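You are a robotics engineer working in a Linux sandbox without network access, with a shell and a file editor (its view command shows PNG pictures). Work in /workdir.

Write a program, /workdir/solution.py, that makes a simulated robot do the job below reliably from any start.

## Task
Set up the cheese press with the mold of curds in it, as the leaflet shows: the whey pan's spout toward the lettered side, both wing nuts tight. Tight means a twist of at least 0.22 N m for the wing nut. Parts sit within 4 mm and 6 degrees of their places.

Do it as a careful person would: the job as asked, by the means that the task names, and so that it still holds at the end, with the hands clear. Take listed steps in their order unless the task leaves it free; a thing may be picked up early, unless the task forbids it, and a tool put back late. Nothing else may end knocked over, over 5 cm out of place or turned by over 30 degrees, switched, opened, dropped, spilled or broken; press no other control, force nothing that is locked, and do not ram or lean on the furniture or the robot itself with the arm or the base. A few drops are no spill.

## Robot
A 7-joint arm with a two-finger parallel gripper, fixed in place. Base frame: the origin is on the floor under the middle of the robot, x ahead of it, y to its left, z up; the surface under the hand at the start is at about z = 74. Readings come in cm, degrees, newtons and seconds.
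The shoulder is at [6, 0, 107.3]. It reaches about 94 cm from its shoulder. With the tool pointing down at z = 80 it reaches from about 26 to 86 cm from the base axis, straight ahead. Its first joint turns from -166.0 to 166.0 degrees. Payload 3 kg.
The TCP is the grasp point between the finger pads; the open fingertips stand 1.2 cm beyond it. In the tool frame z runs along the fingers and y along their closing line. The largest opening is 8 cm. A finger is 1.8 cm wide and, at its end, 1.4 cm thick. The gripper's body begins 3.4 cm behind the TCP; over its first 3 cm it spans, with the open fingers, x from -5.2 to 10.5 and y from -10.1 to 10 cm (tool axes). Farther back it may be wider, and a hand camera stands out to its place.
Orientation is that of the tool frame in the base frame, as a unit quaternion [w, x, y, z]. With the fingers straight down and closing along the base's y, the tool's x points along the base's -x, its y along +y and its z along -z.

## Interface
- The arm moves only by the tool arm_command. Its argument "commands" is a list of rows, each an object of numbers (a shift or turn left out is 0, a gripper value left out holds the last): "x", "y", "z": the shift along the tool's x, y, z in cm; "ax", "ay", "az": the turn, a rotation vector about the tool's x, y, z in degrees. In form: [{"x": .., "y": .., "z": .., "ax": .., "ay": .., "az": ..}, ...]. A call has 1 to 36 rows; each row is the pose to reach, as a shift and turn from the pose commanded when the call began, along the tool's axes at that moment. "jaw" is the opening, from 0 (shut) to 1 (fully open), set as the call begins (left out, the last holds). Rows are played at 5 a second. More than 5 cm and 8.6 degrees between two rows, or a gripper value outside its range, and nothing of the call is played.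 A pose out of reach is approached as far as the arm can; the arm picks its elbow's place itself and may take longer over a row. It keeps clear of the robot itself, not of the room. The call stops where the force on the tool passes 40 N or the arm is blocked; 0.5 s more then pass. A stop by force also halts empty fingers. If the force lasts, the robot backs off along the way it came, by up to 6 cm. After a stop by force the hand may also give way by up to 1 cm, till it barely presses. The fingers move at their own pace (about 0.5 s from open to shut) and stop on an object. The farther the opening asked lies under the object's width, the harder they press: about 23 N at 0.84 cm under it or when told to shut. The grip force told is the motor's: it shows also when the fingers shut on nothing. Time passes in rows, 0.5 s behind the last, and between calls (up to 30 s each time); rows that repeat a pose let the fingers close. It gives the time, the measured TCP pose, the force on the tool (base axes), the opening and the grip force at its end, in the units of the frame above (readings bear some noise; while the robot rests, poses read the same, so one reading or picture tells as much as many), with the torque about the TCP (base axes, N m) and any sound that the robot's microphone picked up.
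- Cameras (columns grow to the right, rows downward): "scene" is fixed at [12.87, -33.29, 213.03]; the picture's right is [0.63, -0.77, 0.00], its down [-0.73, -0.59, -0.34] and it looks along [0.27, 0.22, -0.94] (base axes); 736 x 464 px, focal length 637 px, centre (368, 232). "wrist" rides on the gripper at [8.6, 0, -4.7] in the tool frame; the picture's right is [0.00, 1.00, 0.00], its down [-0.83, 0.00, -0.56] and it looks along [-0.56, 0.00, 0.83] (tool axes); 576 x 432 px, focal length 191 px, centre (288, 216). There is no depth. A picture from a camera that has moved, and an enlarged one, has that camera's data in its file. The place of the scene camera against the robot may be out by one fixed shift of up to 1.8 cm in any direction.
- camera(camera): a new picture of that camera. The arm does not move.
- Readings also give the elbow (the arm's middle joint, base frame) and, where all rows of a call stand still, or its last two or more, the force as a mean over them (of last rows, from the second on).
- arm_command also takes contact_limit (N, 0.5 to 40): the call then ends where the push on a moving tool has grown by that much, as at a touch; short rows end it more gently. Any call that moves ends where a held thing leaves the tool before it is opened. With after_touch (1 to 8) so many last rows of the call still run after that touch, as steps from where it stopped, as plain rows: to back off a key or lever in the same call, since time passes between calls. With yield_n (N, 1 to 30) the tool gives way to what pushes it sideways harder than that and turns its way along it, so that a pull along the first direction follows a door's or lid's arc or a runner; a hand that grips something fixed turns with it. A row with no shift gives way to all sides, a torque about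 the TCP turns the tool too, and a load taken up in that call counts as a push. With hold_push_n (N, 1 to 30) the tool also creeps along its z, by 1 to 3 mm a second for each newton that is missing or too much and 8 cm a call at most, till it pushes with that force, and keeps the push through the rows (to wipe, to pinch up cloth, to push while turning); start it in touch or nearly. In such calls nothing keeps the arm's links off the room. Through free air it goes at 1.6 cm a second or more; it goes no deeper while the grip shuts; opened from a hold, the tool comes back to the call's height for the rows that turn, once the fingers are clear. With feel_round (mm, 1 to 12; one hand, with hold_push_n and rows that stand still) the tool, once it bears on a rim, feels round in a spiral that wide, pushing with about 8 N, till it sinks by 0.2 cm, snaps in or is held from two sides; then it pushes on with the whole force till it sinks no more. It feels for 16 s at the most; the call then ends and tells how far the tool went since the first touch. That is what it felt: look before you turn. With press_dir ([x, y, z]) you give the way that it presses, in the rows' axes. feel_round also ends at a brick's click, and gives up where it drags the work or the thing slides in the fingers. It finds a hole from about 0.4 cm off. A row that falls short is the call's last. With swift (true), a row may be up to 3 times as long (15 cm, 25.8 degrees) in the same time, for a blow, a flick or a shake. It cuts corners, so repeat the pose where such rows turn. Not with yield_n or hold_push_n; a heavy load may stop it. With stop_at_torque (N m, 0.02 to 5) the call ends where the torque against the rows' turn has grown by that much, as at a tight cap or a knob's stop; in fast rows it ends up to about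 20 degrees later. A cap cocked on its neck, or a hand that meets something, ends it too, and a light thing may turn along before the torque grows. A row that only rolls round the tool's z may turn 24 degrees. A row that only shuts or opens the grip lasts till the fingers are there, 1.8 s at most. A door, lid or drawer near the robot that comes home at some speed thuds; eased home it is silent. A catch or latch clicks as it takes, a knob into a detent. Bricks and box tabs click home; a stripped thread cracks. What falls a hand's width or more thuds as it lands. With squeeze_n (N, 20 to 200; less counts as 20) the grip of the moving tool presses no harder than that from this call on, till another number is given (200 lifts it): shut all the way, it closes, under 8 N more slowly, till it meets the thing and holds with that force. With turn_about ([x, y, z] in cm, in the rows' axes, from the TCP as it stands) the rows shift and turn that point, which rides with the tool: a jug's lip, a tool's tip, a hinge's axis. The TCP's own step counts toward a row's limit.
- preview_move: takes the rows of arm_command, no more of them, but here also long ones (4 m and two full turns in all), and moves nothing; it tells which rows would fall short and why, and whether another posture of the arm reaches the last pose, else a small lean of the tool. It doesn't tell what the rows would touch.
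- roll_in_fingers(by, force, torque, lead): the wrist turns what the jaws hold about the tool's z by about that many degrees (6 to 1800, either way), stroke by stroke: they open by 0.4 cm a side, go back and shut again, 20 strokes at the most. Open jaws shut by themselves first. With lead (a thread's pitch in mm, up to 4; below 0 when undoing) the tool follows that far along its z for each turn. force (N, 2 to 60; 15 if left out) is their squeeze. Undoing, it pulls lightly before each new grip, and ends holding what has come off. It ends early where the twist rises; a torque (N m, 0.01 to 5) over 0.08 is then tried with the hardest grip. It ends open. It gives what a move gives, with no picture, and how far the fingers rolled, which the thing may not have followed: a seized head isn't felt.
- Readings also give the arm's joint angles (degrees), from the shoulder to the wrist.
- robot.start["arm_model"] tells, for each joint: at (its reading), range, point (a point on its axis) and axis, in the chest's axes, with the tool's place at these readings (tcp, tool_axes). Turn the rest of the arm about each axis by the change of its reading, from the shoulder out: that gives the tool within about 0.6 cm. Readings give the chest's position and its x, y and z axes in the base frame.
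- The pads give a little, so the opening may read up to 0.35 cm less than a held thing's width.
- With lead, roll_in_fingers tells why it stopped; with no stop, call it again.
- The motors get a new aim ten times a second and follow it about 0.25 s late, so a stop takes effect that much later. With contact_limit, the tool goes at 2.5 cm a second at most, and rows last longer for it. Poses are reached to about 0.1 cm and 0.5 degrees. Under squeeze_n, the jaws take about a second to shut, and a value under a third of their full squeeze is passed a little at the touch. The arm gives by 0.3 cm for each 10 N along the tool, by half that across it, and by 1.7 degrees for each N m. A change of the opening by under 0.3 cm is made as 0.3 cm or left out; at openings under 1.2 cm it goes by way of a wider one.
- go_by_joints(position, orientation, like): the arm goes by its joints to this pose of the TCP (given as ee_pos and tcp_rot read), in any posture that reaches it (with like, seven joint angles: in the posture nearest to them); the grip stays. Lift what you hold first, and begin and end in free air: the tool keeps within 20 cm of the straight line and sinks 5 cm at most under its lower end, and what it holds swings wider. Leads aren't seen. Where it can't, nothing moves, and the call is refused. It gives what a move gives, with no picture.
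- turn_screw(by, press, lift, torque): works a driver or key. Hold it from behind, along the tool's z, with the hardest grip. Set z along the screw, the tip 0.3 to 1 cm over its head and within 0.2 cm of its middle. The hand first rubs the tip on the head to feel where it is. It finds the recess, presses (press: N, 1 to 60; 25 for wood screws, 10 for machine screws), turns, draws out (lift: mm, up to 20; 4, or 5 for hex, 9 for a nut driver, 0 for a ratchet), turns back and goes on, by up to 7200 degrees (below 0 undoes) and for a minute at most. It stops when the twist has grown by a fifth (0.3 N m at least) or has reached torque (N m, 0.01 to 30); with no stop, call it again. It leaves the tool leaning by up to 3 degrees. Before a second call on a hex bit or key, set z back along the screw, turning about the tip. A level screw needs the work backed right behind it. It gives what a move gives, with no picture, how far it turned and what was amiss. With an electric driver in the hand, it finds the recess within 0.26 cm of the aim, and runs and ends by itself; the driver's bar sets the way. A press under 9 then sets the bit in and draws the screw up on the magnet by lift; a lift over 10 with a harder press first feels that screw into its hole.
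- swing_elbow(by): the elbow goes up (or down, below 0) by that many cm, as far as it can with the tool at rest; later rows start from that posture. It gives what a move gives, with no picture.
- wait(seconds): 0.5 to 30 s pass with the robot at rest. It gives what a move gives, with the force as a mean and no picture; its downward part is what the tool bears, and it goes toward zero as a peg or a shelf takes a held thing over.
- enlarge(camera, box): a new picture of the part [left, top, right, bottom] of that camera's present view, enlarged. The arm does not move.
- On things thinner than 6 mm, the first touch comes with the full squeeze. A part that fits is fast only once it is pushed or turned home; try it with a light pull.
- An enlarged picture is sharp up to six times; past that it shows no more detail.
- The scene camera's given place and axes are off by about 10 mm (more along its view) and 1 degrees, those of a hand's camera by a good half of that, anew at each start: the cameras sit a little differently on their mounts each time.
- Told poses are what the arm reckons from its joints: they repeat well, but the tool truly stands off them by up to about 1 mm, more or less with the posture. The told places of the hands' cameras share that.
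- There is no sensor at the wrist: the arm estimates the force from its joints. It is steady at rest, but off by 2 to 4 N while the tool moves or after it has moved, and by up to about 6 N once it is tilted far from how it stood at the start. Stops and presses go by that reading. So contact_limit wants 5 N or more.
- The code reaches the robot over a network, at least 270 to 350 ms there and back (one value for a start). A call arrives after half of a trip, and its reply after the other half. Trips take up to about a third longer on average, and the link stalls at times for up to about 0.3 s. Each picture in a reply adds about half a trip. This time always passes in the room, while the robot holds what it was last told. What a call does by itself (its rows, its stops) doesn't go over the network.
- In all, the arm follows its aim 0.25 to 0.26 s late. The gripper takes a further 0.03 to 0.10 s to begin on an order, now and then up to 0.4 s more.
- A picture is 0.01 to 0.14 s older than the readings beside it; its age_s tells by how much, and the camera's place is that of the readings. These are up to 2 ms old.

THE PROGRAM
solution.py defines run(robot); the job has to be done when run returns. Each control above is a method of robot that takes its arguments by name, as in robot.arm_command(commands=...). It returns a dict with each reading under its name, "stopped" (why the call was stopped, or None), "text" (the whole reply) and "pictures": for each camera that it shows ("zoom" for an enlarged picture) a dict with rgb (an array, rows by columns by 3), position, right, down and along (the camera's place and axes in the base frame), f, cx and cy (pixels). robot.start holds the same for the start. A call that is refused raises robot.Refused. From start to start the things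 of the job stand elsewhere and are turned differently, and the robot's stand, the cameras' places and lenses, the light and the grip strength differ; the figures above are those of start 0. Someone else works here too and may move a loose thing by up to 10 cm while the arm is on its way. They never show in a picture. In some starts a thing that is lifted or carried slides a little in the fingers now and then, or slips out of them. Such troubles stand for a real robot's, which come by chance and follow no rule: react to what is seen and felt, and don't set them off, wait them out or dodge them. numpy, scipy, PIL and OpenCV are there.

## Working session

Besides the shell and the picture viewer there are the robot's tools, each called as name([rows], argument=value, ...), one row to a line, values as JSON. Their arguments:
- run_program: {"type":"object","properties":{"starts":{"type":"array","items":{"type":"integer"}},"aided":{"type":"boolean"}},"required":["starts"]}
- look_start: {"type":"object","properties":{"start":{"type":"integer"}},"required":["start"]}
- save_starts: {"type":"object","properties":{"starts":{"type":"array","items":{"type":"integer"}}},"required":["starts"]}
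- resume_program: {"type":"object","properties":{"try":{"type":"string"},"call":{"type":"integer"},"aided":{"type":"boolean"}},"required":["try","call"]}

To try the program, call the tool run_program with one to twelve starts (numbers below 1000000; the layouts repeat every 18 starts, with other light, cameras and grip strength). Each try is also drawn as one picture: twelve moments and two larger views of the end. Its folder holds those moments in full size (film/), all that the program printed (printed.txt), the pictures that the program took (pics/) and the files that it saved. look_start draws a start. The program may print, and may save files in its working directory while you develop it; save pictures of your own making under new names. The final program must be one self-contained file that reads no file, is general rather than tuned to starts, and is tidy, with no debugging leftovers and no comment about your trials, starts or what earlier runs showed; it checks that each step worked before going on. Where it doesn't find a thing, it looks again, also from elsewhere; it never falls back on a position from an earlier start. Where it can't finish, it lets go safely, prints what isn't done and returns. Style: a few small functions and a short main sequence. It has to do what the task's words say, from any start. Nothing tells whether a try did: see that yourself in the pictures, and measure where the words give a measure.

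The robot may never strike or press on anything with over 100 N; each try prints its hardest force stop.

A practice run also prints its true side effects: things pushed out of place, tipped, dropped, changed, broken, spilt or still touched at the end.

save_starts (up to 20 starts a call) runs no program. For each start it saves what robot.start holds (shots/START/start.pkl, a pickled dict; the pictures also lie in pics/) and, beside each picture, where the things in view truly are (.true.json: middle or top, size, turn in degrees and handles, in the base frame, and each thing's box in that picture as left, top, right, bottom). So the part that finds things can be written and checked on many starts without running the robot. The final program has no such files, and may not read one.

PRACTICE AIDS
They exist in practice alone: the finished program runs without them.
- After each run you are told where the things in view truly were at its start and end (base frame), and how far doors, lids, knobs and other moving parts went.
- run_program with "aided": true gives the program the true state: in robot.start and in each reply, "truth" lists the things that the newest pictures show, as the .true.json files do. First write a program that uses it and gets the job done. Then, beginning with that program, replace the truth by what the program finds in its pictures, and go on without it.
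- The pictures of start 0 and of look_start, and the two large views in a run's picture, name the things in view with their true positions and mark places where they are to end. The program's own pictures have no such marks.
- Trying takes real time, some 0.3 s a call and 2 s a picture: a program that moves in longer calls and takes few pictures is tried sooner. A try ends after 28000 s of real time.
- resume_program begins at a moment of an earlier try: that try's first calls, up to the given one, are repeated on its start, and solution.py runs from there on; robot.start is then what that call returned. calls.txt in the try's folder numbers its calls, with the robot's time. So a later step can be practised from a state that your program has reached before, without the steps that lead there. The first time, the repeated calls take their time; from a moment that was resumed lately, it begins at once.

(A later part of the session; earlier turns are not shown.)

```bash
cd /workdir; ls dev dev/src; wc -l dev/src/*; cat dev/build.py; cat dev/src/10_geometry.py dev/src/20_parts.py
```

```text
dev:
a.png
b.png
build.py
collect.py
found_18.pkl
found_19.pkl
found_20.pkl
found_21.pkl
found_22.pkl
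found_23.pkl
found_24.pkl
found_25.pkl
found_26.pkl
grid.py
hook.py
m1.py
m2.py
m3.py
m4.py
m_scene0.png
m_scene1.png
m_scene2.png
m_wrist0.png
m_wrist1.png
m_wrist2.png
main0.py
main1.py
main10.py
main10a.py
main11.py
main12.py
main13.py
main14.py
main2.py
main3.py
main4.py
main5.py
main6.py
main7.py
main8.py
main9.py
mainx.py
map_18.png
map_19.png
map_20.png
map_21.png
map_22.png
map_23.png
map_24.png
map_25.png
map_26.png
meas.py
mksurvey.py
mont.py
off.py
press.pkl
press2.pkl
rep.py
short.py
src
src_v1
src_v2
src_v3
src_v4
sum3.py
sv_18.pkl
sv_19.pkl
sv_20.pkl
sv_21.pkl
sv_22.pkl
sv_23.pkl
sv_24.pkl
sv_25.pkl
sv_26.pkl
t1.py
t10.py
t11.py
t12.py
t13.py
t14.py
t15.py
t16.py
t17.py
t18.py
t19.py
t2.py
t20.py
t21.py
t22.py
t3.py
t4.py
t5.py
t6.py
t7.py
t8.py
t9.py
tq.py

dev/src:
10_geometry.py
20_parts.py
30_vision.py
40_find.py
50_arm.py
60_steps.py
  136 dev/src/10_geometry.py
  181 dev/src/20_parts.py
  186 dev/src/30_vision.py
  158 dev/src/40_find.py
  300 dev/src/50_arm.py
  542 dev/src/60_steps.py
 1503 total
"""build.py [main.py [checkpoint.pkl]] : solution.py from the sources, with the development hook if a main is given."""
import sys, glob, base64
text = ''.join(open(f).read() for f in sorted(glob.glob('/workdir/dev/src/*.py')))
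if len(sys.argv) > 1:
    text += open('/workdir/dev/hook.py').read()
    if len(sys.argv) > 2:
        text += '\nBLOB = %r\n' % base64.b64encode(open(sys.argv[2], 'rb').read())
    text += '\n' + open(sys.argv[1]).read()
else:
    text = ''.join(l for l in text.splitlines(True) if 'NOTE(' not in l)
open('/workdir/solution.py', 'w').write(text)
compile(text, 'solution.py', 'exec')
print(text.count('\n'), 'lines')
import collections
import contextlib
import functools
import itertools
from dataclasses import dataclass, replace

import cv2
import numpy as np
from scipy.optimize import least_squares
from scipy.spatial import ConvexHull, cKDTree
from scipy.spatial.transform import Rotation

# ---------------------------------------------------------------- poses (4 x 4, cm, degrees)


def pose(x=0.0, y=0.0, z=0.0, rx=0.0, ry=0.0, rz=0.0):
    """A shift and a rotation vector as a pose."""
    t = np.eye(4)
    t[:3, :3] = Rotation.from_rotvec([rx, ry, rz], degrees=True).as_matrix()
    t[:3, 3] = x, y, z
    return t


def unpose(t):
    return np.r_[t[:3, 3], Rotation.from_matrix(t[:3, :3]).as_rotvec(degrees=True)]


def inv(t):
    return np.linalg.inv(t)


def apply(t, points):
    return np.asarray(points, float) @ t[:3, :3].T + t[:3, 3]


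def unit(v):
    return v / (np.linalg.norm(v, axis=-1, keepdims=True) + 1e-12)


def heading(v):
    return np.degrees(np.arctan2(v[1], v[0]))


def wrap(angle, period=360):
    return (angle + period / 2) % period - period / 2


def near(a, b, shift, turn):
    step = unpose(inv(a) @ b)
    return np.linalg.norm(step[:3]) < shift and np.linalg.norm(step[3:]) < turn


def apart(a, b):
    return np.linalg.norm(a[:2, 3] - b[:2, 3])


def raised(at, by):
    return pose(z=by) @ at


# ---------------------------------------------------------------- shapes


def hull(points):
    """Vertices and outward triangles of a convex solid."""
    points = np.array(points, float)
    solid = ConvexHull(points)
    faces = solid.simplices.copy()
    a, b, c = points[faces].transpose(1, 0, 2)
    flipped = np.sum(np.cross(b - a, c - a) * solid.equations[:, :3], axis=1) < 0
    faces[flipped] = faces[flipped, ::-1]
    return points, faces


def block(xs, ys, zs, chamfer=0.0):
    corners = np.array(list(itertools.product(xs, ys, zs)), float)
    inward = chamfer * np.sign(corners.mean(axis=0) - corners)
    return hull(np.vstack([corners + inward * keep for keep in 1 - np.eye(3)]) if chamfer else corners)


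def lathe(profile, sides=40, x=0.0):
    """A (radius, z) profile, outside going up, turned round the z axis; four sides make it square."""
    turn = (np.arange(sides) + 0.5) * 2 * np.pi / sides
    grow = 2 ** 0.5 if sides == 4 else 1
    points = [(x + grow * r * np.cos(a), grow * r * np.sin(a), z) for r, z in profile for a in turn]
    faces = []
    for ring, k in itertools.product(range(0, len(points) - sides, sides), range(sides)):
        a, b = ring + k, ring + (k + 1) % sides
        faces += [(a, b, b + sides), (a, b + sides, a + sides)]
    return np.array(points), np.array(faces)


class Shape:
    """A triangle mesh that knows which of its edges can show in a picture."""

    def __init__(self, *pieces):
        starts = np.cumsum([0] + [len(points) for points, _ in pieces])
        self.points = np.vstack([points for points, _ in pieces])
        faces = np.vstack([faces + start for (_, faces), start in zip(pieces, starts)])
        a, b, c = self.points[faces].transpose(1, 0, 2)
        normals = np.cross(b - a, c - a)
        real = np.linalg.norm(normals, axis=1) > 1e-9
        self.faces, normals = faces[real], unit(normals[real])
        sides = {}
        for face, normal in zip(self.faces, normals):
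            for edge in itertools.combinations(sorted(face), 2):
                sides.setdefault(edge, []).append(normal)
        sides = {edge: n for edge, n in sides.items() if len(n) == 2 and n[0] @ n[1] < 0.9999}
        self.edges, self.normals = np.array(list(sides)), np.array(list(sides.values()))
        self.sharp = np.sum(self.normals[:, 0] * self.normals[:, 1], axis=1) < 0.5
        self.low, self.high = self.points.min(axis=0), self.points.max(axis=0)

    def cloud(self):
        """Points on the surface, about 0.6 cm apart."""
        corners = self.points[self.faces]
        areas = np.linalg.norm(np.cross(corners[:, 1] - corners[:, 0], corners[:, 2] - corners[:, 0]), axis=1)
        random = np.random.default_rng(0)
        picks = random.choice(len(areas), int(8 * areas.sum()), p=areas / areas.sum())
        points = np.einsum('nk,nkj->nj', random.dirichlet([1, 1, 1], len(picks)), corners[picks])
        return points[np.unique(np.round(points / 0.6), axis=0, return_index=True)[1]]

    def outline(self, eye):
        """The end points' indices of the contours and creases that face an eye."""
        facing = np.einsum('eij,ej->ei', self.normals, eye - self.points[self.edges[:, 0]]) > 0
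        return self.edges[(facing[:, 0] != facing[:, 1]) | (self.sharp & facing.all(axis=1))]

    def hides(self, eye, points):
        """Which of the points the shape hides from an eye."""
        a, b, c = (self.points[self.faces] - eye).transpose(1, 0, 2)
        volume = np.sum(a * np.cross(b, c), axis=1)
        a, b, c, volume = (v[volume < 0] for v in (a, b, c, volume))
        rays = points - eye
        rays = rays - 0.08 * unit(rays)
        u, v, w = (rays @ np.cross(p, q).T for p, q in ((a, b), (b, c), (c, a)))
        return ((u <= 0) & (v <= 0) & (w <= 0) & (u + v + w < volume)).any(axis=1)


# ---------------------------------------------------------------- the things of the job
# Each frame has its origin under the thing's middle. In the press's frame the rods stand on the
# x axis, and the lettered side, the one with the two short cleats, faces -y, as the pan's spout does.

TABLE, SHOULDER = 74.0, np.array([6.0, 0.0])
BOARD, ROD_X, ROD_TOP = 3.38, 9.5, 23.13
PITCH = 0.125


def press_shape():
    cleat = BOARD, BOARD + 0.83
    pieces = [block((-12.96, 12.96), (-7.98, 8.47), (0, BOARD), 0.21), block((-4.48, 4.48), (6.52, 7.47), cleat, 0.16)]
    for s in (-1, 1):
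        pieces += [block((s * 6.33, s * 7.27), (-4.47, 4.47), cleat, 0.16),
                   block((s * 3.03, s * 5.47), (-7.28, -6.33), cleat, 0.16),
                   lathe([(0.755, BOARD), (0.755, 4.0), (0, 4.0)], 6, s * ROD_X),
                   lathe([(0.405, 4.0), (0.405, ROD_TOP - 0.23), (0.303, ROD_TOP), (0, ROD_TOP)], 24, s * ROD_X)]
    return Shape(*pieces)


def pan_shapes():
    """The whole pan, and its spout alone."""
    out = -9.35, -6.05
    spout = [block((-1.35, 1.35), out, (0.2, 0.4))] + [block((s * 1.17, s * 1.36), out, (0.2, 1.2)) for s in (-1, 1)]
    return Shape(lathe([(6.06, 0), (6.06, 1.97), (5.82, 1.97), (5.82, 0.4), (0, 0.4)], 4), *spout), Shape(*spout)


def bar_shape(width, height):
    holes = [lathe([(0.6, height), (0.52, height), (0.52, 0)], 24, s * ROD_X) for s in (-1, 1)]
    return Shape(block((-11.79, 11.79), (-width / 2, width / 2), (0, height)), *holes)


def nut_shape():
    wing = [(0.7, 1.25), (1.41, 2.42), (2.18, 2.42), (2.37, 1.62), (1.94, 0.82), (0.9, 0.45)]
    wings = [hull([(s * x, y, z) for x, z in wing for y in (-0.17, 0.17)]) for s in (-1, 1)]
    return Shape(lathe([(0.43, 0), (1.07, 0), (0.8, 1.25), (0.43, 1.25), (0.43, 0)], 32), *wings)


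def tool_pose(x, y, z, yaw=0.0, tilt=0.0):
    """Fingers down, the camera's side toward yaw; a positive tilt raises the camera's side."""
    return pose(x, y, z, rz=yaw) @ pose(rx=180) @ pose(ry=tilt)


@dataclass(eq=False)
class Grip:
    """A way to take a part: to 'seat' it, 'park' it in a better place or 'rake' it nearer.

    A fallen part is brought back to a release angle, from which it settles: a light one by a 'turn' in the air, and a
    heavy one by a 'tip' over its edge.
    """
    at: np.ndarray          # the tool in the part's frame
    width: float
    opening: float
    cost: float = 0.0
    use: str = 'seat'
    pull: float = 0.0       # how far the hand draws back in raking, or else from how far back it comes in level
    release: float = 0.0
    becomes: object = None  # the kind that a turn leaves, unless that is the upright one

    def drawn(self, tool, share=1.0):
        return pose(*-share * self.pull * unit(tool[:2, 2]))


def grips(width, opening, places, tilts=(0,), yaws=(0,), use='seat', **more):
    cost = {'park': 1, 'rake': 5 - more.get('pull', 0) / 4, 'tip': more.get('release', 0) / 100}.get(use, 0)
    return [Grip(tool_pose(*place, yaw, tilt), width, opening, cost + 0.1 * n + abs(tilt - tilts[0]) / 40, use, **more)
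            for (n, place), tilt, yaw in itertools.product(enumerate(places), tilts, yaws)]


def bar_grips(width, height):
    """The tilt shows the camera one hole and keeps the camera over that hole's rod."""
    found = grips(width, width + 2.0, [(x, 0, height) for x in (0.5, 1.5, 2.5)], (18, 26))
    found += grips(width, width + 2.4, [(x, 0, height + 0.1) for x in (0, 2.5, -2.5, 4.5, -4.5)], (0, 20, -20, 35), use='park')
    for pull, (behind, z, tilts) in itertools.product((7.5, 4.5), ((1.8, 1.85, (30, 40)), (1.3, 2.4, (48,)))):
        found += grips(0, 7.0, [(x, width / 2 + behind, z) for x in (0, 6, -6)], tilts, (90,), 'rake', pull=pull)
    return found


@dataclass(eq=False)
class Kind:
    name: str
    shape: Shape
    period: int         # the least turn after which it looks the same; 0 if it is round
    tint: tuple         # brightness, redness and blueness against the table's, as logarithms
    level: float        # the height at which its footprint is looked for
    entry: float = 0.0  # how far over its seat its foot first meets something
    grips: list = ()
    clear: float = 1.0  # the share of its shape's edges that show well
    squeeze: int = 200
    settle: float = 1.0  # how far it may shift in the fingers without sliding, against a large part
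    upright: object = None  # for a fallen part: the kind that it was, and the angle by which it lies tipped toward +y
    angle: float = 0.0

    def turns(self, step=0):
        """The turns that leave it as it is, or with a step those that do not."""
        return np.arange(0, self.period or 1, step) if step else np.arange(0, 360, self.period or 15)

    def resting(self, angle):
        """The pose in which it touches the table when it is tipped by an angle."""
        points = apply(pose(rx=-angle), self.shape.points)
        return pose(0, -(points[:, 1].min() + points[:, 1].max()) / 2, -points[:, 2].min(), rx=-angle)

    def fallen(self, period, angle, ways, clear=1.0):
        shape = Shape((apply(self.resting(angle), self.shape.points), self.shape.faces))
        return replace(self, shape=shape, period=period, level=0.4 * shape.high[2], grips=ways, clear=clear, upright=self, angle=angle)

    def tipped(self, angle):
        """How a fallen part moves when it is tipped back to an angle."""
        return self.upright.resting(angle) @ inv(self.upright.resting(self.angle))


TAN = 0.1, 0.085, -0.16
PRESS = Kind('press', press_shape(), 360, TAN, 3.0)
LEAFLET = Kind('leaflet', Shape(hull([(x, y + d, z) for x in (-21, 21) for y, z in ((-7.4, 0.15), (7.4, 26.3)) for d in (0, 0.05)])),
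               360, (0.2, -0.05, 0.11), 0.0)
PAN_SHAPE, SPOUT = pan_shapes()
PAN = Kind('whey pan', PAN_SHAPE, 360, (0.05, -0.09, 0.18), 1.0, 0.9,
           grips(0.24, 2.0, [(0, 6, 2.25), (2, 6, 2.25), (-2, 6, 2.25), (3.2, -6, 2.25), (-3.2, -6, 2.25)], (0, 12, -12), (0, 180))
           + grips(0.24, 2.0, [(6, 0, 2), (-6, 0, 2)], (0, 20), (90, 270), use='park'))
MOLD = Kind('mold', Shape(lathe([(0, 0), (5.26, 0), (5.26, 8.17), (4.91, 8.17), (4.91, 5.4), (0, 5.4)], 64)),
            0, (0.1, -0.04, 0.07), 4.0, 1.9, grips(0.35, 2.6, [(0, 5.08, 7.6)], (0, 15, 30), (0, 180)))
FOLLOWER = Kind('follower disc',
                Shape(lathe([(0, 0), (4.55, 0), (4.8, 0.25), (4.8, 1.48), (1.1, 1.48), (1.1, 3.08), (0.9, 3.28), (0, 3.28)], 64)),
                0, TAN, 1.2, 2.8, grips(2.2, 4.6, [(0, 0, 3.05)], (0, 12, -12, 24, 36)))
PUSHER = Kind('pusher block', Shape(lathe([(0, 3), (1.41, 0), (2.66, 0), (2.7, 0.04), (2.7, 4.28), (2.59, 4.39), (0, 4.39)], 48)),
              0, (-0.65, 0.24, -0.08), 2.2, 1.9, grips(5.4, 7.8, [(0, 0, 3.8)], (0, 12, -12, 24, -24, 36, 48)))
PRESSURE_BAR = Kind('pressure bar', bar_shape(4.18, 1.78), 180, TAN, 1.2, 8.2, bar_grips(4.2, 1.7))
SPRING = Kind('spring', Shape(lathe([(0.72, 0), (0.9, 0), (1.0, 0.13), (1.0, 3.27), (0.72, 3.27), (0.72, 0)], 24)),
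              0, (-0.2, -0.05, 0.12), 1.9, 6.4, grips(2.0, 4.0, [(0, 0, 3.5)], (0, 12, -12, 24, -24, 36)), 0.85, settle=0.3)
TOP_BAR = Kind('top bar', bar_shape(3.0, 1.59), 180, (-0.6, 0.55, 0.0), 1.0, 3.0, bar_grips(3.0, 1.65))
NUT = Kind('wing nut', nut_shape(), 180, (-0.75, 0.15, -0.42), 1.2, 1.4,
           grips(4.8, 6.8, [(0, 0, 2.0)], yaws=(90,))
           + grips(4.8, 6.8, [(0, 0, 2.0)], (15, -15, 30), (90,), use='park')
           + grips(0.34, 2.4, [(1.7, 0, 2.3)], (0, 15, -15, 30), (0, 180), use='park'), squeeze=20, settle=0.5)
LYING_SPRING = SPRING.fallen(180, 90, grips(2.0, 4.0, [(0, 1.2, 1.65)], (-30,), (90,), 'turn', release=4)
                             + grips(2.0, 4.0, [(0, 0, 1.6)], (0, 20, 35), (90,), 'park')
                             + grips(3.4, 5.4, [(0, 0, 1.6)], (0, 20, 35), use='park'), 0.7)
LYING_NUT = NUT.fallen(360, 110.4, grips(4.8, 6.8, [(0, 0.51, 1.56)], (-28,), (90,), 'turn', release=32)
                       + grips(4.8, 6.8, [(0, 0.52, 1.42)], (0, 12), (90, 270), 'park'))
UPTURNED_NUT = NUT.fallen(180, 180, grips(4.8, 6.8, [(0, 0, 1.65)], (-10,), (90,), 'turn', release=158, becomes=LYING_NUT)
                          + grips(4.8, 6.8, [(0, 0, 1.6)], (0, 15, 30), (90,), 'park'))
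LYING_PUSHER = PUSHER.fallen(360, 90, grips(5.4, 7.8, [(0, 1.2, 3.3)], (-35,), (90,), 'turn')
                             + grips(5.4, 7.8, [(0, 0, 3.3)], (0, 25), (90, 270), 'park'))
UPTURNED_PUSHER = PUSHER.fallen(0, 180, grips(5.4, 7.8, [(0, 0.6, 3.6)], (-30,), (90,), 'turn', release=100, becomes=LYING_PUSHER)
                                + grips(5.4, 7.8, [(0, 0, 3.8)], (0, 25), use='park'), 0.87)
LYING_MOLD = MOLD.fallen(360, 90, [grip for release in (4, 35) for grip in grips(
    0.5, 2.6, [(5.05, 3.8, 5.26), (-5.05, 3.8, 5.26)], (44, 54), (270,), 'tip', pull=2.5, release=release)])
UPTURNED_PAN = PAN.fallen(360, 180, grips(2.72, 4.7, [(0, 6.6, 1.8)], (47,), (270,), 'tip', release=76)
                          + grips(2.72, 4.7, [(0, 5.6, 1.8)], (0, 15), (90, 270), 'park'))
FALLEN = [LYING_SPRING, LYING_NUT, UPTURNED_NUT, LYING_PUSHER, UPTURNED_PUSHER, LYING_MOLD, UPTURNED_PAN]
LARGEST_FIRST = [PAN, MOLD, PRESSURE_BAR, TOP_BAR, FOLLOWER, PUSHER, NUT, NUT, SPRING, SPRING]
ROD_END = Shape(lathe([(0.405, -1.2), (0.405, -0.23), (0.303, 0), (0, 0)], 24))

# The leaflet's steps: each part, and its place along the rods' line and over the table.
STEPS = [(PAN, 0, BOARD), (MOLD, 0, 3.8), (FOLLOWER, 0, 9.15), (PUSHER, 0, 10.63), (PRESSURE_BAR, 0, 15.0),
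         (SPRING, -ROD_X, 16.8), (SPRING, ROD_X, 16.8), (TOP_BAR, 0, 20.2), (NUT, -ROD_X, 21.8), (NUT, ROD_X, 21.8)]


@dataclass(eq=False)
class Thing:
    kind: Kind
    at: np.ndarray
    seated: bool = False

    @property
    def points(self):
        return apply(self.at, self.kind.shape.points)


@functools.cache
def hand_shape(opening):
    """The hand as its camera sees it, a little oversize."""
    pieces = [block((-2.1, 2.1), (-10, 10), (-11, -3.4))]
    for s in (-1, 1):
        def corners(profile):
            return [(x, s * (opening / 2 + y), z) for x in (-1.05, 1.05) for y, z in profile]
        pieces += [hull(corners([(-0.05, 1.25), (1.5, 1.25), (1.5, -0.6), (-0.05, -0.6)])),
                   hull(corners([(0.7, -0.4), (1.7, -0.4), (2.9, -2.2), (2.9, -3.5), (1.2, -3.5), (1.2, -2.0)]))]
    return Shape(*pieces)
```

```bash
cd /workdir; cat dev/src/30_vision.py dev/src/40_find.py
```

```text
# ---------------------------------------------------------------- fitting shapes to pictures

CAMERA = pose(8.58, 0, -4.7, ry=-34.2) @ pose(rz=90)
LEVEL = np.array([1.0, 1.0, 0, 0, 0, 1.0])


class View:
    """A picture of the hand's camera; `at` is the camera's pose once its mount's error is taken out."""

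    def __init__(self, picture, mount, opening):
        self.rgb, self.f = picture['rgb'], picture['f']
        self.centre = np.array([picture['cx'], picture['cy']]) - 0.5
        self.size = np.array(self.rgb.shape[1::-1])
        self.told = pose(*picture['position'])
        axes = np.array([picture['right'], picture['down'], picture['along']]).T
        self.told[:3, :3] = Rotation.from_matrix(axes).as_matrix()
        self.at, self.tool = self.told @ mount, self.told @ inv(CAMERA)
        self.hand = hand_shape(round(opening, 1))

    def project(self, points):
        return self.f * points[..., :2] / np.maximum(points[..., 2:], 0.1) + self.centre

    def pixels(self, points):
        return self.project(apply(inv(self.at), points))

    def shows(self, pixels, border=3):
        return ((pixels > border) & (pixels < self.size - 1 - border)).all(axis=-1)

    def scale(self, point):
        """Pixels per cm at a point."""
        return self.f / max(apply(inv(self.at), point)[2], 3)

    def edges(self, shape, at, others=(), count=400):
        """Points along the shape's visible edges, and the edges' directions, in the shape's frame."""
        eye, to_camera = self.at[:3, 3], inv(self.at) @ at
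        ends = shape.points[shape.outline(apply(inv(at), eye))]
        lengths = np.linalg.norm(ends[:, 1] - ends[:, 0], axis=1)
        marks = (np.arange(3 * count) + 0.5) * lengths.sum() / (3 * count)
        k = np.searchsorted(np.cumsum(lengths), marks)
        along = unit(ends[k, 1] - ends[k, 0])
        points = ends[k, 1] - along * (np.cumsum(lengths)[k] - marks)[:, None]
        seen = self.shows(self.project(apply(to_camera, points)))
        points, along = points[seen], along[seen]
        pixels = self.project(apply(to_camera, points))
        apart = np.unique(np.round(pixels / 2), axis=0, return_index=True)[1]
        apart = np.sort(apart)[::max(1, round(len(apart) / count))]
        points, along = points[apart], along[apart]
        for cover, cover_at in [(shape, at), (self.hand, self.tool), *others]:
            seen = ~cover.hides(apply(inv(cover_at), eye), apply(inv(cover_at) @ at, points))
            points, along = points[seen], along[seen]
        return points, along

    def lines(self, points, along, at):
        """The pixels of edge points and the edges' normals there."""
        pixels = self.pixels(apply(at, points))
        return pixels, unit(self.pixels(apply(at, points + 0.02 * along)) - pixels)[:, ::-1] * [1, -1]

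    def patch(self, pixels, margin):
        """The smoothed part of the picture round some pixels, and the pixel of its corner."""
        low, high = np.clip([pixels.min(axis=0) - margin - 6, pixels.max(axis=0) + margin + 6], 0, self.size - 1).astype(int)
        part = self.rgb[low[1]:high[1] + 1, low[0]:high[0] + 1]
        return cv2.GaussianBlur(np.sqrt(part + np.float32(10)), (0, 0), 0.8), low

    def nearest_edges(self, pixels, normals, reach):
        """How far along each normal the picture has an edge, and how strong that is (0 to 1)."""
        steps = np.arange(-reach - 1.5, reach + 1.6, 0.5)
        image, corner = self.patch(pixels, reach + 3)
        line = pixels[:, None] - corner + steps[:, None] * normals[:, None]
        aside = (normals[:, ::-1] * [1.5, -1.5])[:, None]
        profile = sum(sample(image, line + k * aside, cv2.INTER_CUBIC) for k in (-1, 0, 1)) / 3
        slope = np.linalg.norm(profile[:, 2:] - profile[:, :-2], axis=2)
        left, middle, right, steps = slope[:, :-2], slope[:, 1:-1], slope[:, 2:], steps[2:-2]
        peaks = np.where((middle >= left) & (middle >= right), middle, 0)
        best = np.arange(len(pixels)), (peaks * np.exp(-(steps / reach) ** 2)).argmax(axis=1)
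        bend = np.minimum(left[best] - 2 * middle[best] + right[best], -1e-6)
        offsets = steps[best[1]] + np.clip(0.25 * (left[best] - right[best]) / bend, -0.25, 0.25)
        return offsets, np.clip((peaks[best] - 0.15) / 0.45, 0, 1)


def edge_field(image, blur):
    """The edges' directions as doubled angles, so that both signs of contrast count alike."""
    field, power = np.zeros((*image.shape[:2], 2), np.float32), 0.1
    for channel in range(3):
        gx, gy = (cv2.Sobel(image[..., channel], cv2.CV_32F, *order, scale=1 / 8) for order in ((1, 0), (0, 1)))
        field[..., 0] += gx * gx - gy * gy
        field[..., 1] += 2 * gx * gy
        power += gx * gx + gy * gy
    field *= (max(blur, 1.5) / power)[..., None]
    return cv2.GaussianBlur(field, (0, 0), blur, dst=field)


def sample(image, pixels, method=cv2.INTER_LINEAR):
    return cv2.remap(image, pixels.astype(np.float32), None, method, borderMode=cv2.BORDER_REPLICATE)


def search(shape, at, views, ranges, step, others=(), pivot=None):
    """The best pose on a grid of shifts (cm) and turns (degrees) in the pivot's frame."""
    pivot = at if pivot is None else pivot
    arm = np.linalg.norm(apply(inv(pivot) @ at, shape.cloud)[:, :2], axis=1).max()
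    steps = [step] * 3 + [np.degrees(step / arm)] * 3
    axes = [np.linspace(-r, r, 2 * int(np.ceil(r / s)) + 1) for r, s in zip(ranges, steps)]
    grid = np.array(list(itertools.product(*axes)))
    turns, scores = Rotation.from_rotvec(grid[:, 3:], degrees=True).as_matrix(), np.zeros(len(grid))

    def pixels(view, points, chunk):
        moved = apply(inv(pivot) @ at, points) @ turns[chunk].transpose(0, 2, 1) + grid[chunk, None, :3]
        return view.pixels(apply(pivot, moved))

    for view in views:
        points, along = view.edges(shape, at, others, 160)
        if len(points) < 10:
            continue
        blur = max(0.8, 0.55 * step * view.scale(at[:3, 3]))
        box = list(itertools.product(*zip(points.min(axis=0), points.max(axis=0))))
        image, corner = view.patch(pixels(view, box, slice(None)).reshape(-1, 2), 3 * blur)
        field = edge_field(image, blur)
        for chunk in np.array_split(np.arange(len(grid)), len(grid) // 500 + 1):
            first = pixels(view, points, chunk)
            tx, ty = np.moveaxis(unit(pixels(view, points + 0.05 * along, chunk) - first), -1, 0)
            found = sample(field, first - corner) * view.shows(first)[..., None]
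            scores[chunk] += np.mean(found[..., 0] * (ty * ty - tx * tx) - found[..., 1] * 2 * tx * ty, axis=1)
    return pivot @ pose(*grid[scores.argmax()]) @ inv(pivot) @ at


def fit(shape, at, views, spread=LEVEL, reach=0.3, others=(), pivot=None, mount=None):
    """Pulls the shape's edges onto the pictures' edges. Gives its pose and the share of edges found.

    spread tells how far the pose may be off, in the pivot's frame. With mount, the camera's mount
    error is fitted along with it, and that matrix and the views are updated.
    """
    pivot = at if pivot is None else pivot
    spread = np.r_[spread, np.repeat([1.5, 1.0], 3) * (mount is not None)]
    free, x, start = spread > 0, np.zeros(12), np.eye(4) if mount is None else mount.copy()

    def arrange(values):
        x[free] = values
        if mount is not None:
            mount[:] = start @ pose(*x[6:])
            for view in views:
                view.at = view.told @ mount
        return pivot @ pose(*x[:6]) @ inv(pivot) @ at

    def misfit(values):
        now, errors = arrange(values), [values / spread[free]]
        for view, points, pixels, normals, weight, span in matches:
            error = 3 * np.sum((view.pixels(apply(now, points)) - pixels) * normals, axis=1) / span
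            errors.append(np.sign(error) * np.sqrt(weight * np.log1p(error ** 2)))
        return np.concatenate(errors)

    for share in (1, 0.7, 0.45, 0.3, 0.2, 0.1):
        now, matches, found = arrange(x[free]), [], []
        for view in views:
            points, along = view.edges(shape, now, others)
            if len(points) < 10:
                continue
            scale = view.scale(apply(now, points.mean(axis=0)))
            span = max(2.0, max(share * reach, 0.07) * scale)
            pixels, normals = view.lines(points, along, now)
            offsets, strength = view.nearest_edges(pixels, normals, span)
            matches.append((view, points, pixels + offsets[:, None] * normals, normals, strength * 60 / len(points), span))
            found.append(strength * (np.abs(offsets) < max(1.0, 0.045 * scale)))
        if not matches:
            return at, 0.0
        now = arrange(least_squares(misfit, x[free], method='lm', x_scale=spread[free], max_nfev=5 * (free.sum() + 1)).x)
    return now, float(np.concatenate(found).mean())


def locate(kind, at, views, shift, turn=0.0, others=()):
    """The pose of a level thing that lies within shift (cm) and turn (degrees) of a guess."""
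    turn, step = turn * bool(kind.period), max(shift / 7, 0.1)
    at = search(kind.shape, at, views, [shift, shift, 0, 0, 0, turn], step, others)
    if step > 0.15:
        at = search(kind.shape, at, views, [2 * step, 2 * step, 0, 0, 0, min(turn, 20 * step)], max(step / 3, 0.1), others)
    at, quality = fit(kind.shape, at, views, [1, 1, 0, 0, 0, 5 * bool(kind.period)], 0.15, others)
    return at, quality / kind.clear


def tilt(kind, at, views, others):
    """The same for a thing that may be tilted, from its best level pose."""
    turn = bool(kind.period)
    at = search(kind.shape, at, views, [1.5, 1.5, 0.5, 24, 24, 0], 0.5, others)
    at = search(kind.shape, at, views, [0.5, 0.5, 0.5, 4, 4, 4 * turn], 0.25, others)
    at, quality = fit(kind.shape, at, views, [1, 1, 1, 5, 5, 5 * turn], 0.3, others)
    return at, quality / kind.clear


# ---------------------------------------------------------------- finding things on the table

CELL = 0.4
CHART = np.dstack(np.meshgrid(np.arange(-30, 115, CELL), np.arange(-80, 110, CELL)))
AWAY = np.linalg.norm(CHART - SHOULDER, axis=2)


def paint(mask, pixels, faces):
    for corners in (16 * pixels[faces].clip(-5000, 5000)).astype(np.int32):
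        cv2.fillConvexPoly(mask, corners, 1, shift=4)
    return mask


def widened(mask, cells):
    return cv2.distanceTransform(np.uint8(mask == 0), cv2.DIST_L2, 5) <= cells


def chart_pixels(view, level):
    return view.pixels(np.dstack([CHART, np.full(AWAY.shape, TABLE + level)]))


def tints(view):
    """The picture's colours, at half its size, against the table's, which is the commonest one near the hand."""
    logs = np.log(cv2.pyrDown(view.rgb) + np.float32(8)) @ np.float32([[1 / 3, 1, 0], [1 / 3, -1, -1], [1 / 3, 0, 1]])
    pixels = chart_pixels(view, 0)
    nearby = view.shows(pixels) & (AWAY > 35) & (AWAY < 80) & (np.linalg.norm(CHART - view.tool[:2, 3], axis=2) < 50)
    found = sample(logs, pixels / 2)[nearby][::20]
    tree = cKDTree(found[:, 1:])
    commonest = found[tree.query_ball_point(found[:, 1:], 0.02, return_length=True).argmax(), 1:]
    return logs - np.median(found[tree.query_ball_point(commonest, 0.03)], axis=0)


def likeness(colours, tint):
    """How much (0 to 1) the colours are like a tint, or like its blend with the table's."""
    size = np.hypot(*tint[1:])
    share = colours[..., 1:] @ tint[1:] / size ** 2
    aside = np.linalg.norm(colours[..., 1:] - share[..., None] * tint[1:], axis=-1)
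    return (np.clip(np.minimum(2 * share - 0.5, 4.5 - 2 * share), 0, 1)
            * np.exp(-(aside / (0.02 + 0.3 * size)) ** 2 - ((colours[..., 0] - tint[0]) / 0.7) ** 4))


def bareness(colours):
    return np.clip(2 - np.linalg.norm(colours[..., 1:], axis=-1) / 0.03, 0, 1) * (np.abs(colours[..., 0] + 0.1) < 0.55)


def main_patch(mask):
    """The convex hull of a mask's largest patch, less its thin runners."""
    outlines = cv2.findContours(np.uint8(mask), cv2.RETR_EXTERNAL, cv2.CHAIN_APPROX_SIMPLE)[0]
    patch = cv2.fillPoly(np.zeros(mask.shape, np.uint8), sorted(outlines, key=cv2.contourArea)[-1:], 1)
    core = cv2.findNonZero(np.uint8(~widened(patch == 0, 6 / CELL)))
    return mask if core is None else widened(cv2.fillConvexPoly(0 * patch, cv2.convexHull(core), 1), 6.8 / CELL)


def repeats(found, things):
    return sum(t.kind is found.kind and near(t.at, found.at, 1.5, 60 if t.kind.period else 999) for t in things)


class Survey:
    """What wide pictures show of the table, apart from the hand and the things that are known."""

    def __init__(self, views, known):
        self.views, self.known, self.tints = views, [], [tints(view) for view in views]
        self.covers = [paint(np.zeros(view.rgb.shape[:2], np.uint8), view.pixels(apply(view.tool, view.hand.points)), view.hand.faces)
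                       for view in views]
        self.top = main_patch(cv2.blur(self.chart(bareness, 0), (9, 9)) > 0.7)
        for thing in known:
            self.explain(thing)

    def explain(self, thing):
        self.known.append((thing.kind.shape, thing.at))
        for view, cover in zip(self.views, self.covers):
            own = paint(0 * cover, view.pixels(apply(thing.at, thing.kind.shape.points)), thing.kind.shape.faces)
            cover |= cv2.dilate(own, np.ones((7, 7)))

    def mean(self, measure, pixels, unseen=0.0, axis=()):
        """A measure of the colours at each picture's pixels, as a mean over the pictures that show them."""
        total, count = 0.01 * unseen, 0.01
        for view, tint, cover, where in zip(self.views, self.tints, self.covers, pixels):
            shown = view.shows(where) * (sample(cover, where) == 0)
            total, count = total + np.sum(measure(sample(tint, where / 2)) * shown, axis), count + np.sum(shown, axis)
        return np.float32(total / count)

    def chart(self, measure, level, unseen=0.0):
        return self.mean(measure, [chart_pixels(view, level) for view in self.views], unseen)

    def guesses(self, kind):
        """Poses at which a footprint is filled with the kind's colour and has bare table round it."""
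        alike = self.chart(lambda colours: likeness(colours, kind.tint), kind.level)
        bare, inland = self.chart(bareness, kind.level, 0.8), ~widened(~self.top, 2 / CELL) & (AWAY < 102)
        half, gap = int((np.abs(kind.shape.points[:, :2]).max() * 1.2 + kind.level + 3) / CELL), 0.5 + 0.7 * kind.level
        found, best = [], []
        for turn in kind.turns(5 if half > 30 else 20):
            corners = apply(pose(rz=turn), kind.shape.points)[:, :2] / CELL + half
            inside = paint(np.zeros((2 * half + 1,) * 2, np.uint8), corners, kind.shape.faces)
            ring = widened(inside, (gap + 1.5) / CELL) & ~widened(inside, gap / CELL)
            score = cv2.filter2D(alike, -1, inside / inside.sum()) * cv2.filter2D(bare, -1, ring / ring.sum()) * inland
            peaks = (score == cv2.dilate(score, np.ones((9, 9)))) & (score > 0.12)
            found += [(value, pose(*place, TABLE, rz=turn)) for value, place in zip(score[peaks], CHART[peaks])]
        found.sort(key=lambda guess: -guess[0])
        for value, at in found[:200]:
            if value > 0.4 * found[0][0] and not any(near(at, other, 3.5, 45 if half > 30 and kind.period == 360 else 999) for _, other in best):
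                best.append((value, at))
        return best[:8]

    def colour_share(self, kind, at):
        cloud = kind.shape.cloud[::len(kind.shape.cloud) // 300 + 1]
        pixels = [view.pixels(apply(at, cloud)) - 1e4 * kind.shape.hides(apply(inv(at), view.at[:3, 3]), cloud)[:, None]
                  for view in self.views]
        return self.mean(lambda colours: likeness(colours, kind.tint), [p[None] for p in pixels], axis=None)

    def judge(self, kind, at, least):
        """The thing that fits best near a guess, and how sure that is (0 to 1)."""
        shift = 6.0 if kind is LEAFLET else 1.0 + 0.4 * kind.level + 1.5 * (kind is UPTURNED_PAN)
        turn = 7 if kind.shape.high[0] > 5 and not kind.upright else 30
        at, quality = locate(kind, at, self.views, shift, turn, self.known)
        return quality * self.colour_share(kind, at) * (quality > least), Thing(kind, at)

    def find(self, kind, least=0.45, fallen=(), refuted=()):
        """The surest thing of a kind that is not yet known, or None. Finds that a close look refuted count less."""
        best, thing = 0.12, None
        for value, at in self.guesses(kind):
            if value ** 0.5 > best:
                for start in [(kind, at)] + [(other, at @ pose(rz=turn)) for other in fallen for turn in other.turns(45)]:
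                    score, found = self.judge(*start, least)
                    score *= value ** 0.5 / 2 ** repeats(found, refuted)
                    if score > best:
                        best, thing = score, found
        if thing:
            self.explain(thing)
        return thing

    def find_askew(self, kind, place, top, things):
        """The surest thing of a kind that rests on other things, up to some height over a place, or None."""
        others = [(t.kind.shape, t.at) for t in things]

        def rated(at, quality):
            shown, whole = (sum(len(view.edges(kind.shape, at, covers)[0]) for view in self.views) for covers in (others, ()))
            return quality * self.colour_share(kind, at) * shown / max(whole, 1) * (not repeats(Thing(kind, at), things)), at

        starts = itertools.product((0, -3.4, 3.4), (0, -3.4, 3.4), (0, top / 2, top))
        found = [rated(*locate(kind, place @ pose(*start), self.views, 1.8, 90, others)) for start in starts]
        found += [rated(*tilt(kind, at, self.views, others)) for _, at in sorted(found, key=lambda f: -f[0])[:4]]
        score, at = max(found, key=lambda f: f[0])
        NOTE(' ASKEW', score, at[:3, 3], 'tilt', np.degrees(np.arccos(min(at[2, 2], 1))))
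        return Thing(kind, at) if score > 0.25 else None

    def scenery(self):
        """Points on walls along the table's far edges, and on whatever else of some size stands on it."""
        rim = cv2.findContours(np.uint8(self.top), cv2.RETR_EXTERNAL, cv2.CHAIN_APPROX_NONE)[0][0][::4, 0]
        rim = CHART[rim[:, 1], rim[:, 0]]
        along = np.roll(rim, 2, axis=0) - np.roll(rim, -2, axis=0)
        walls = rim[rim[:, 0] * along[:, 1] > rim[:, 1] * along[:, 0]]
        foreign = np.uint8((self.chart(bareness, 0, 1) < 0.3) & self.top & (AWAY > 55))
        clutter = CHART[::4, ::4][widened(cv2.erode(foreign, np.ones((9, 9))), 6 / CELL)[::4, ::4]]
        return np.vstack([np.c_[places, np.full(len(places), TABLE + z)] for places, top in ((walls, 70), (clutter, 12))
                          for z in np.arange(0, top, 1.6)])
```

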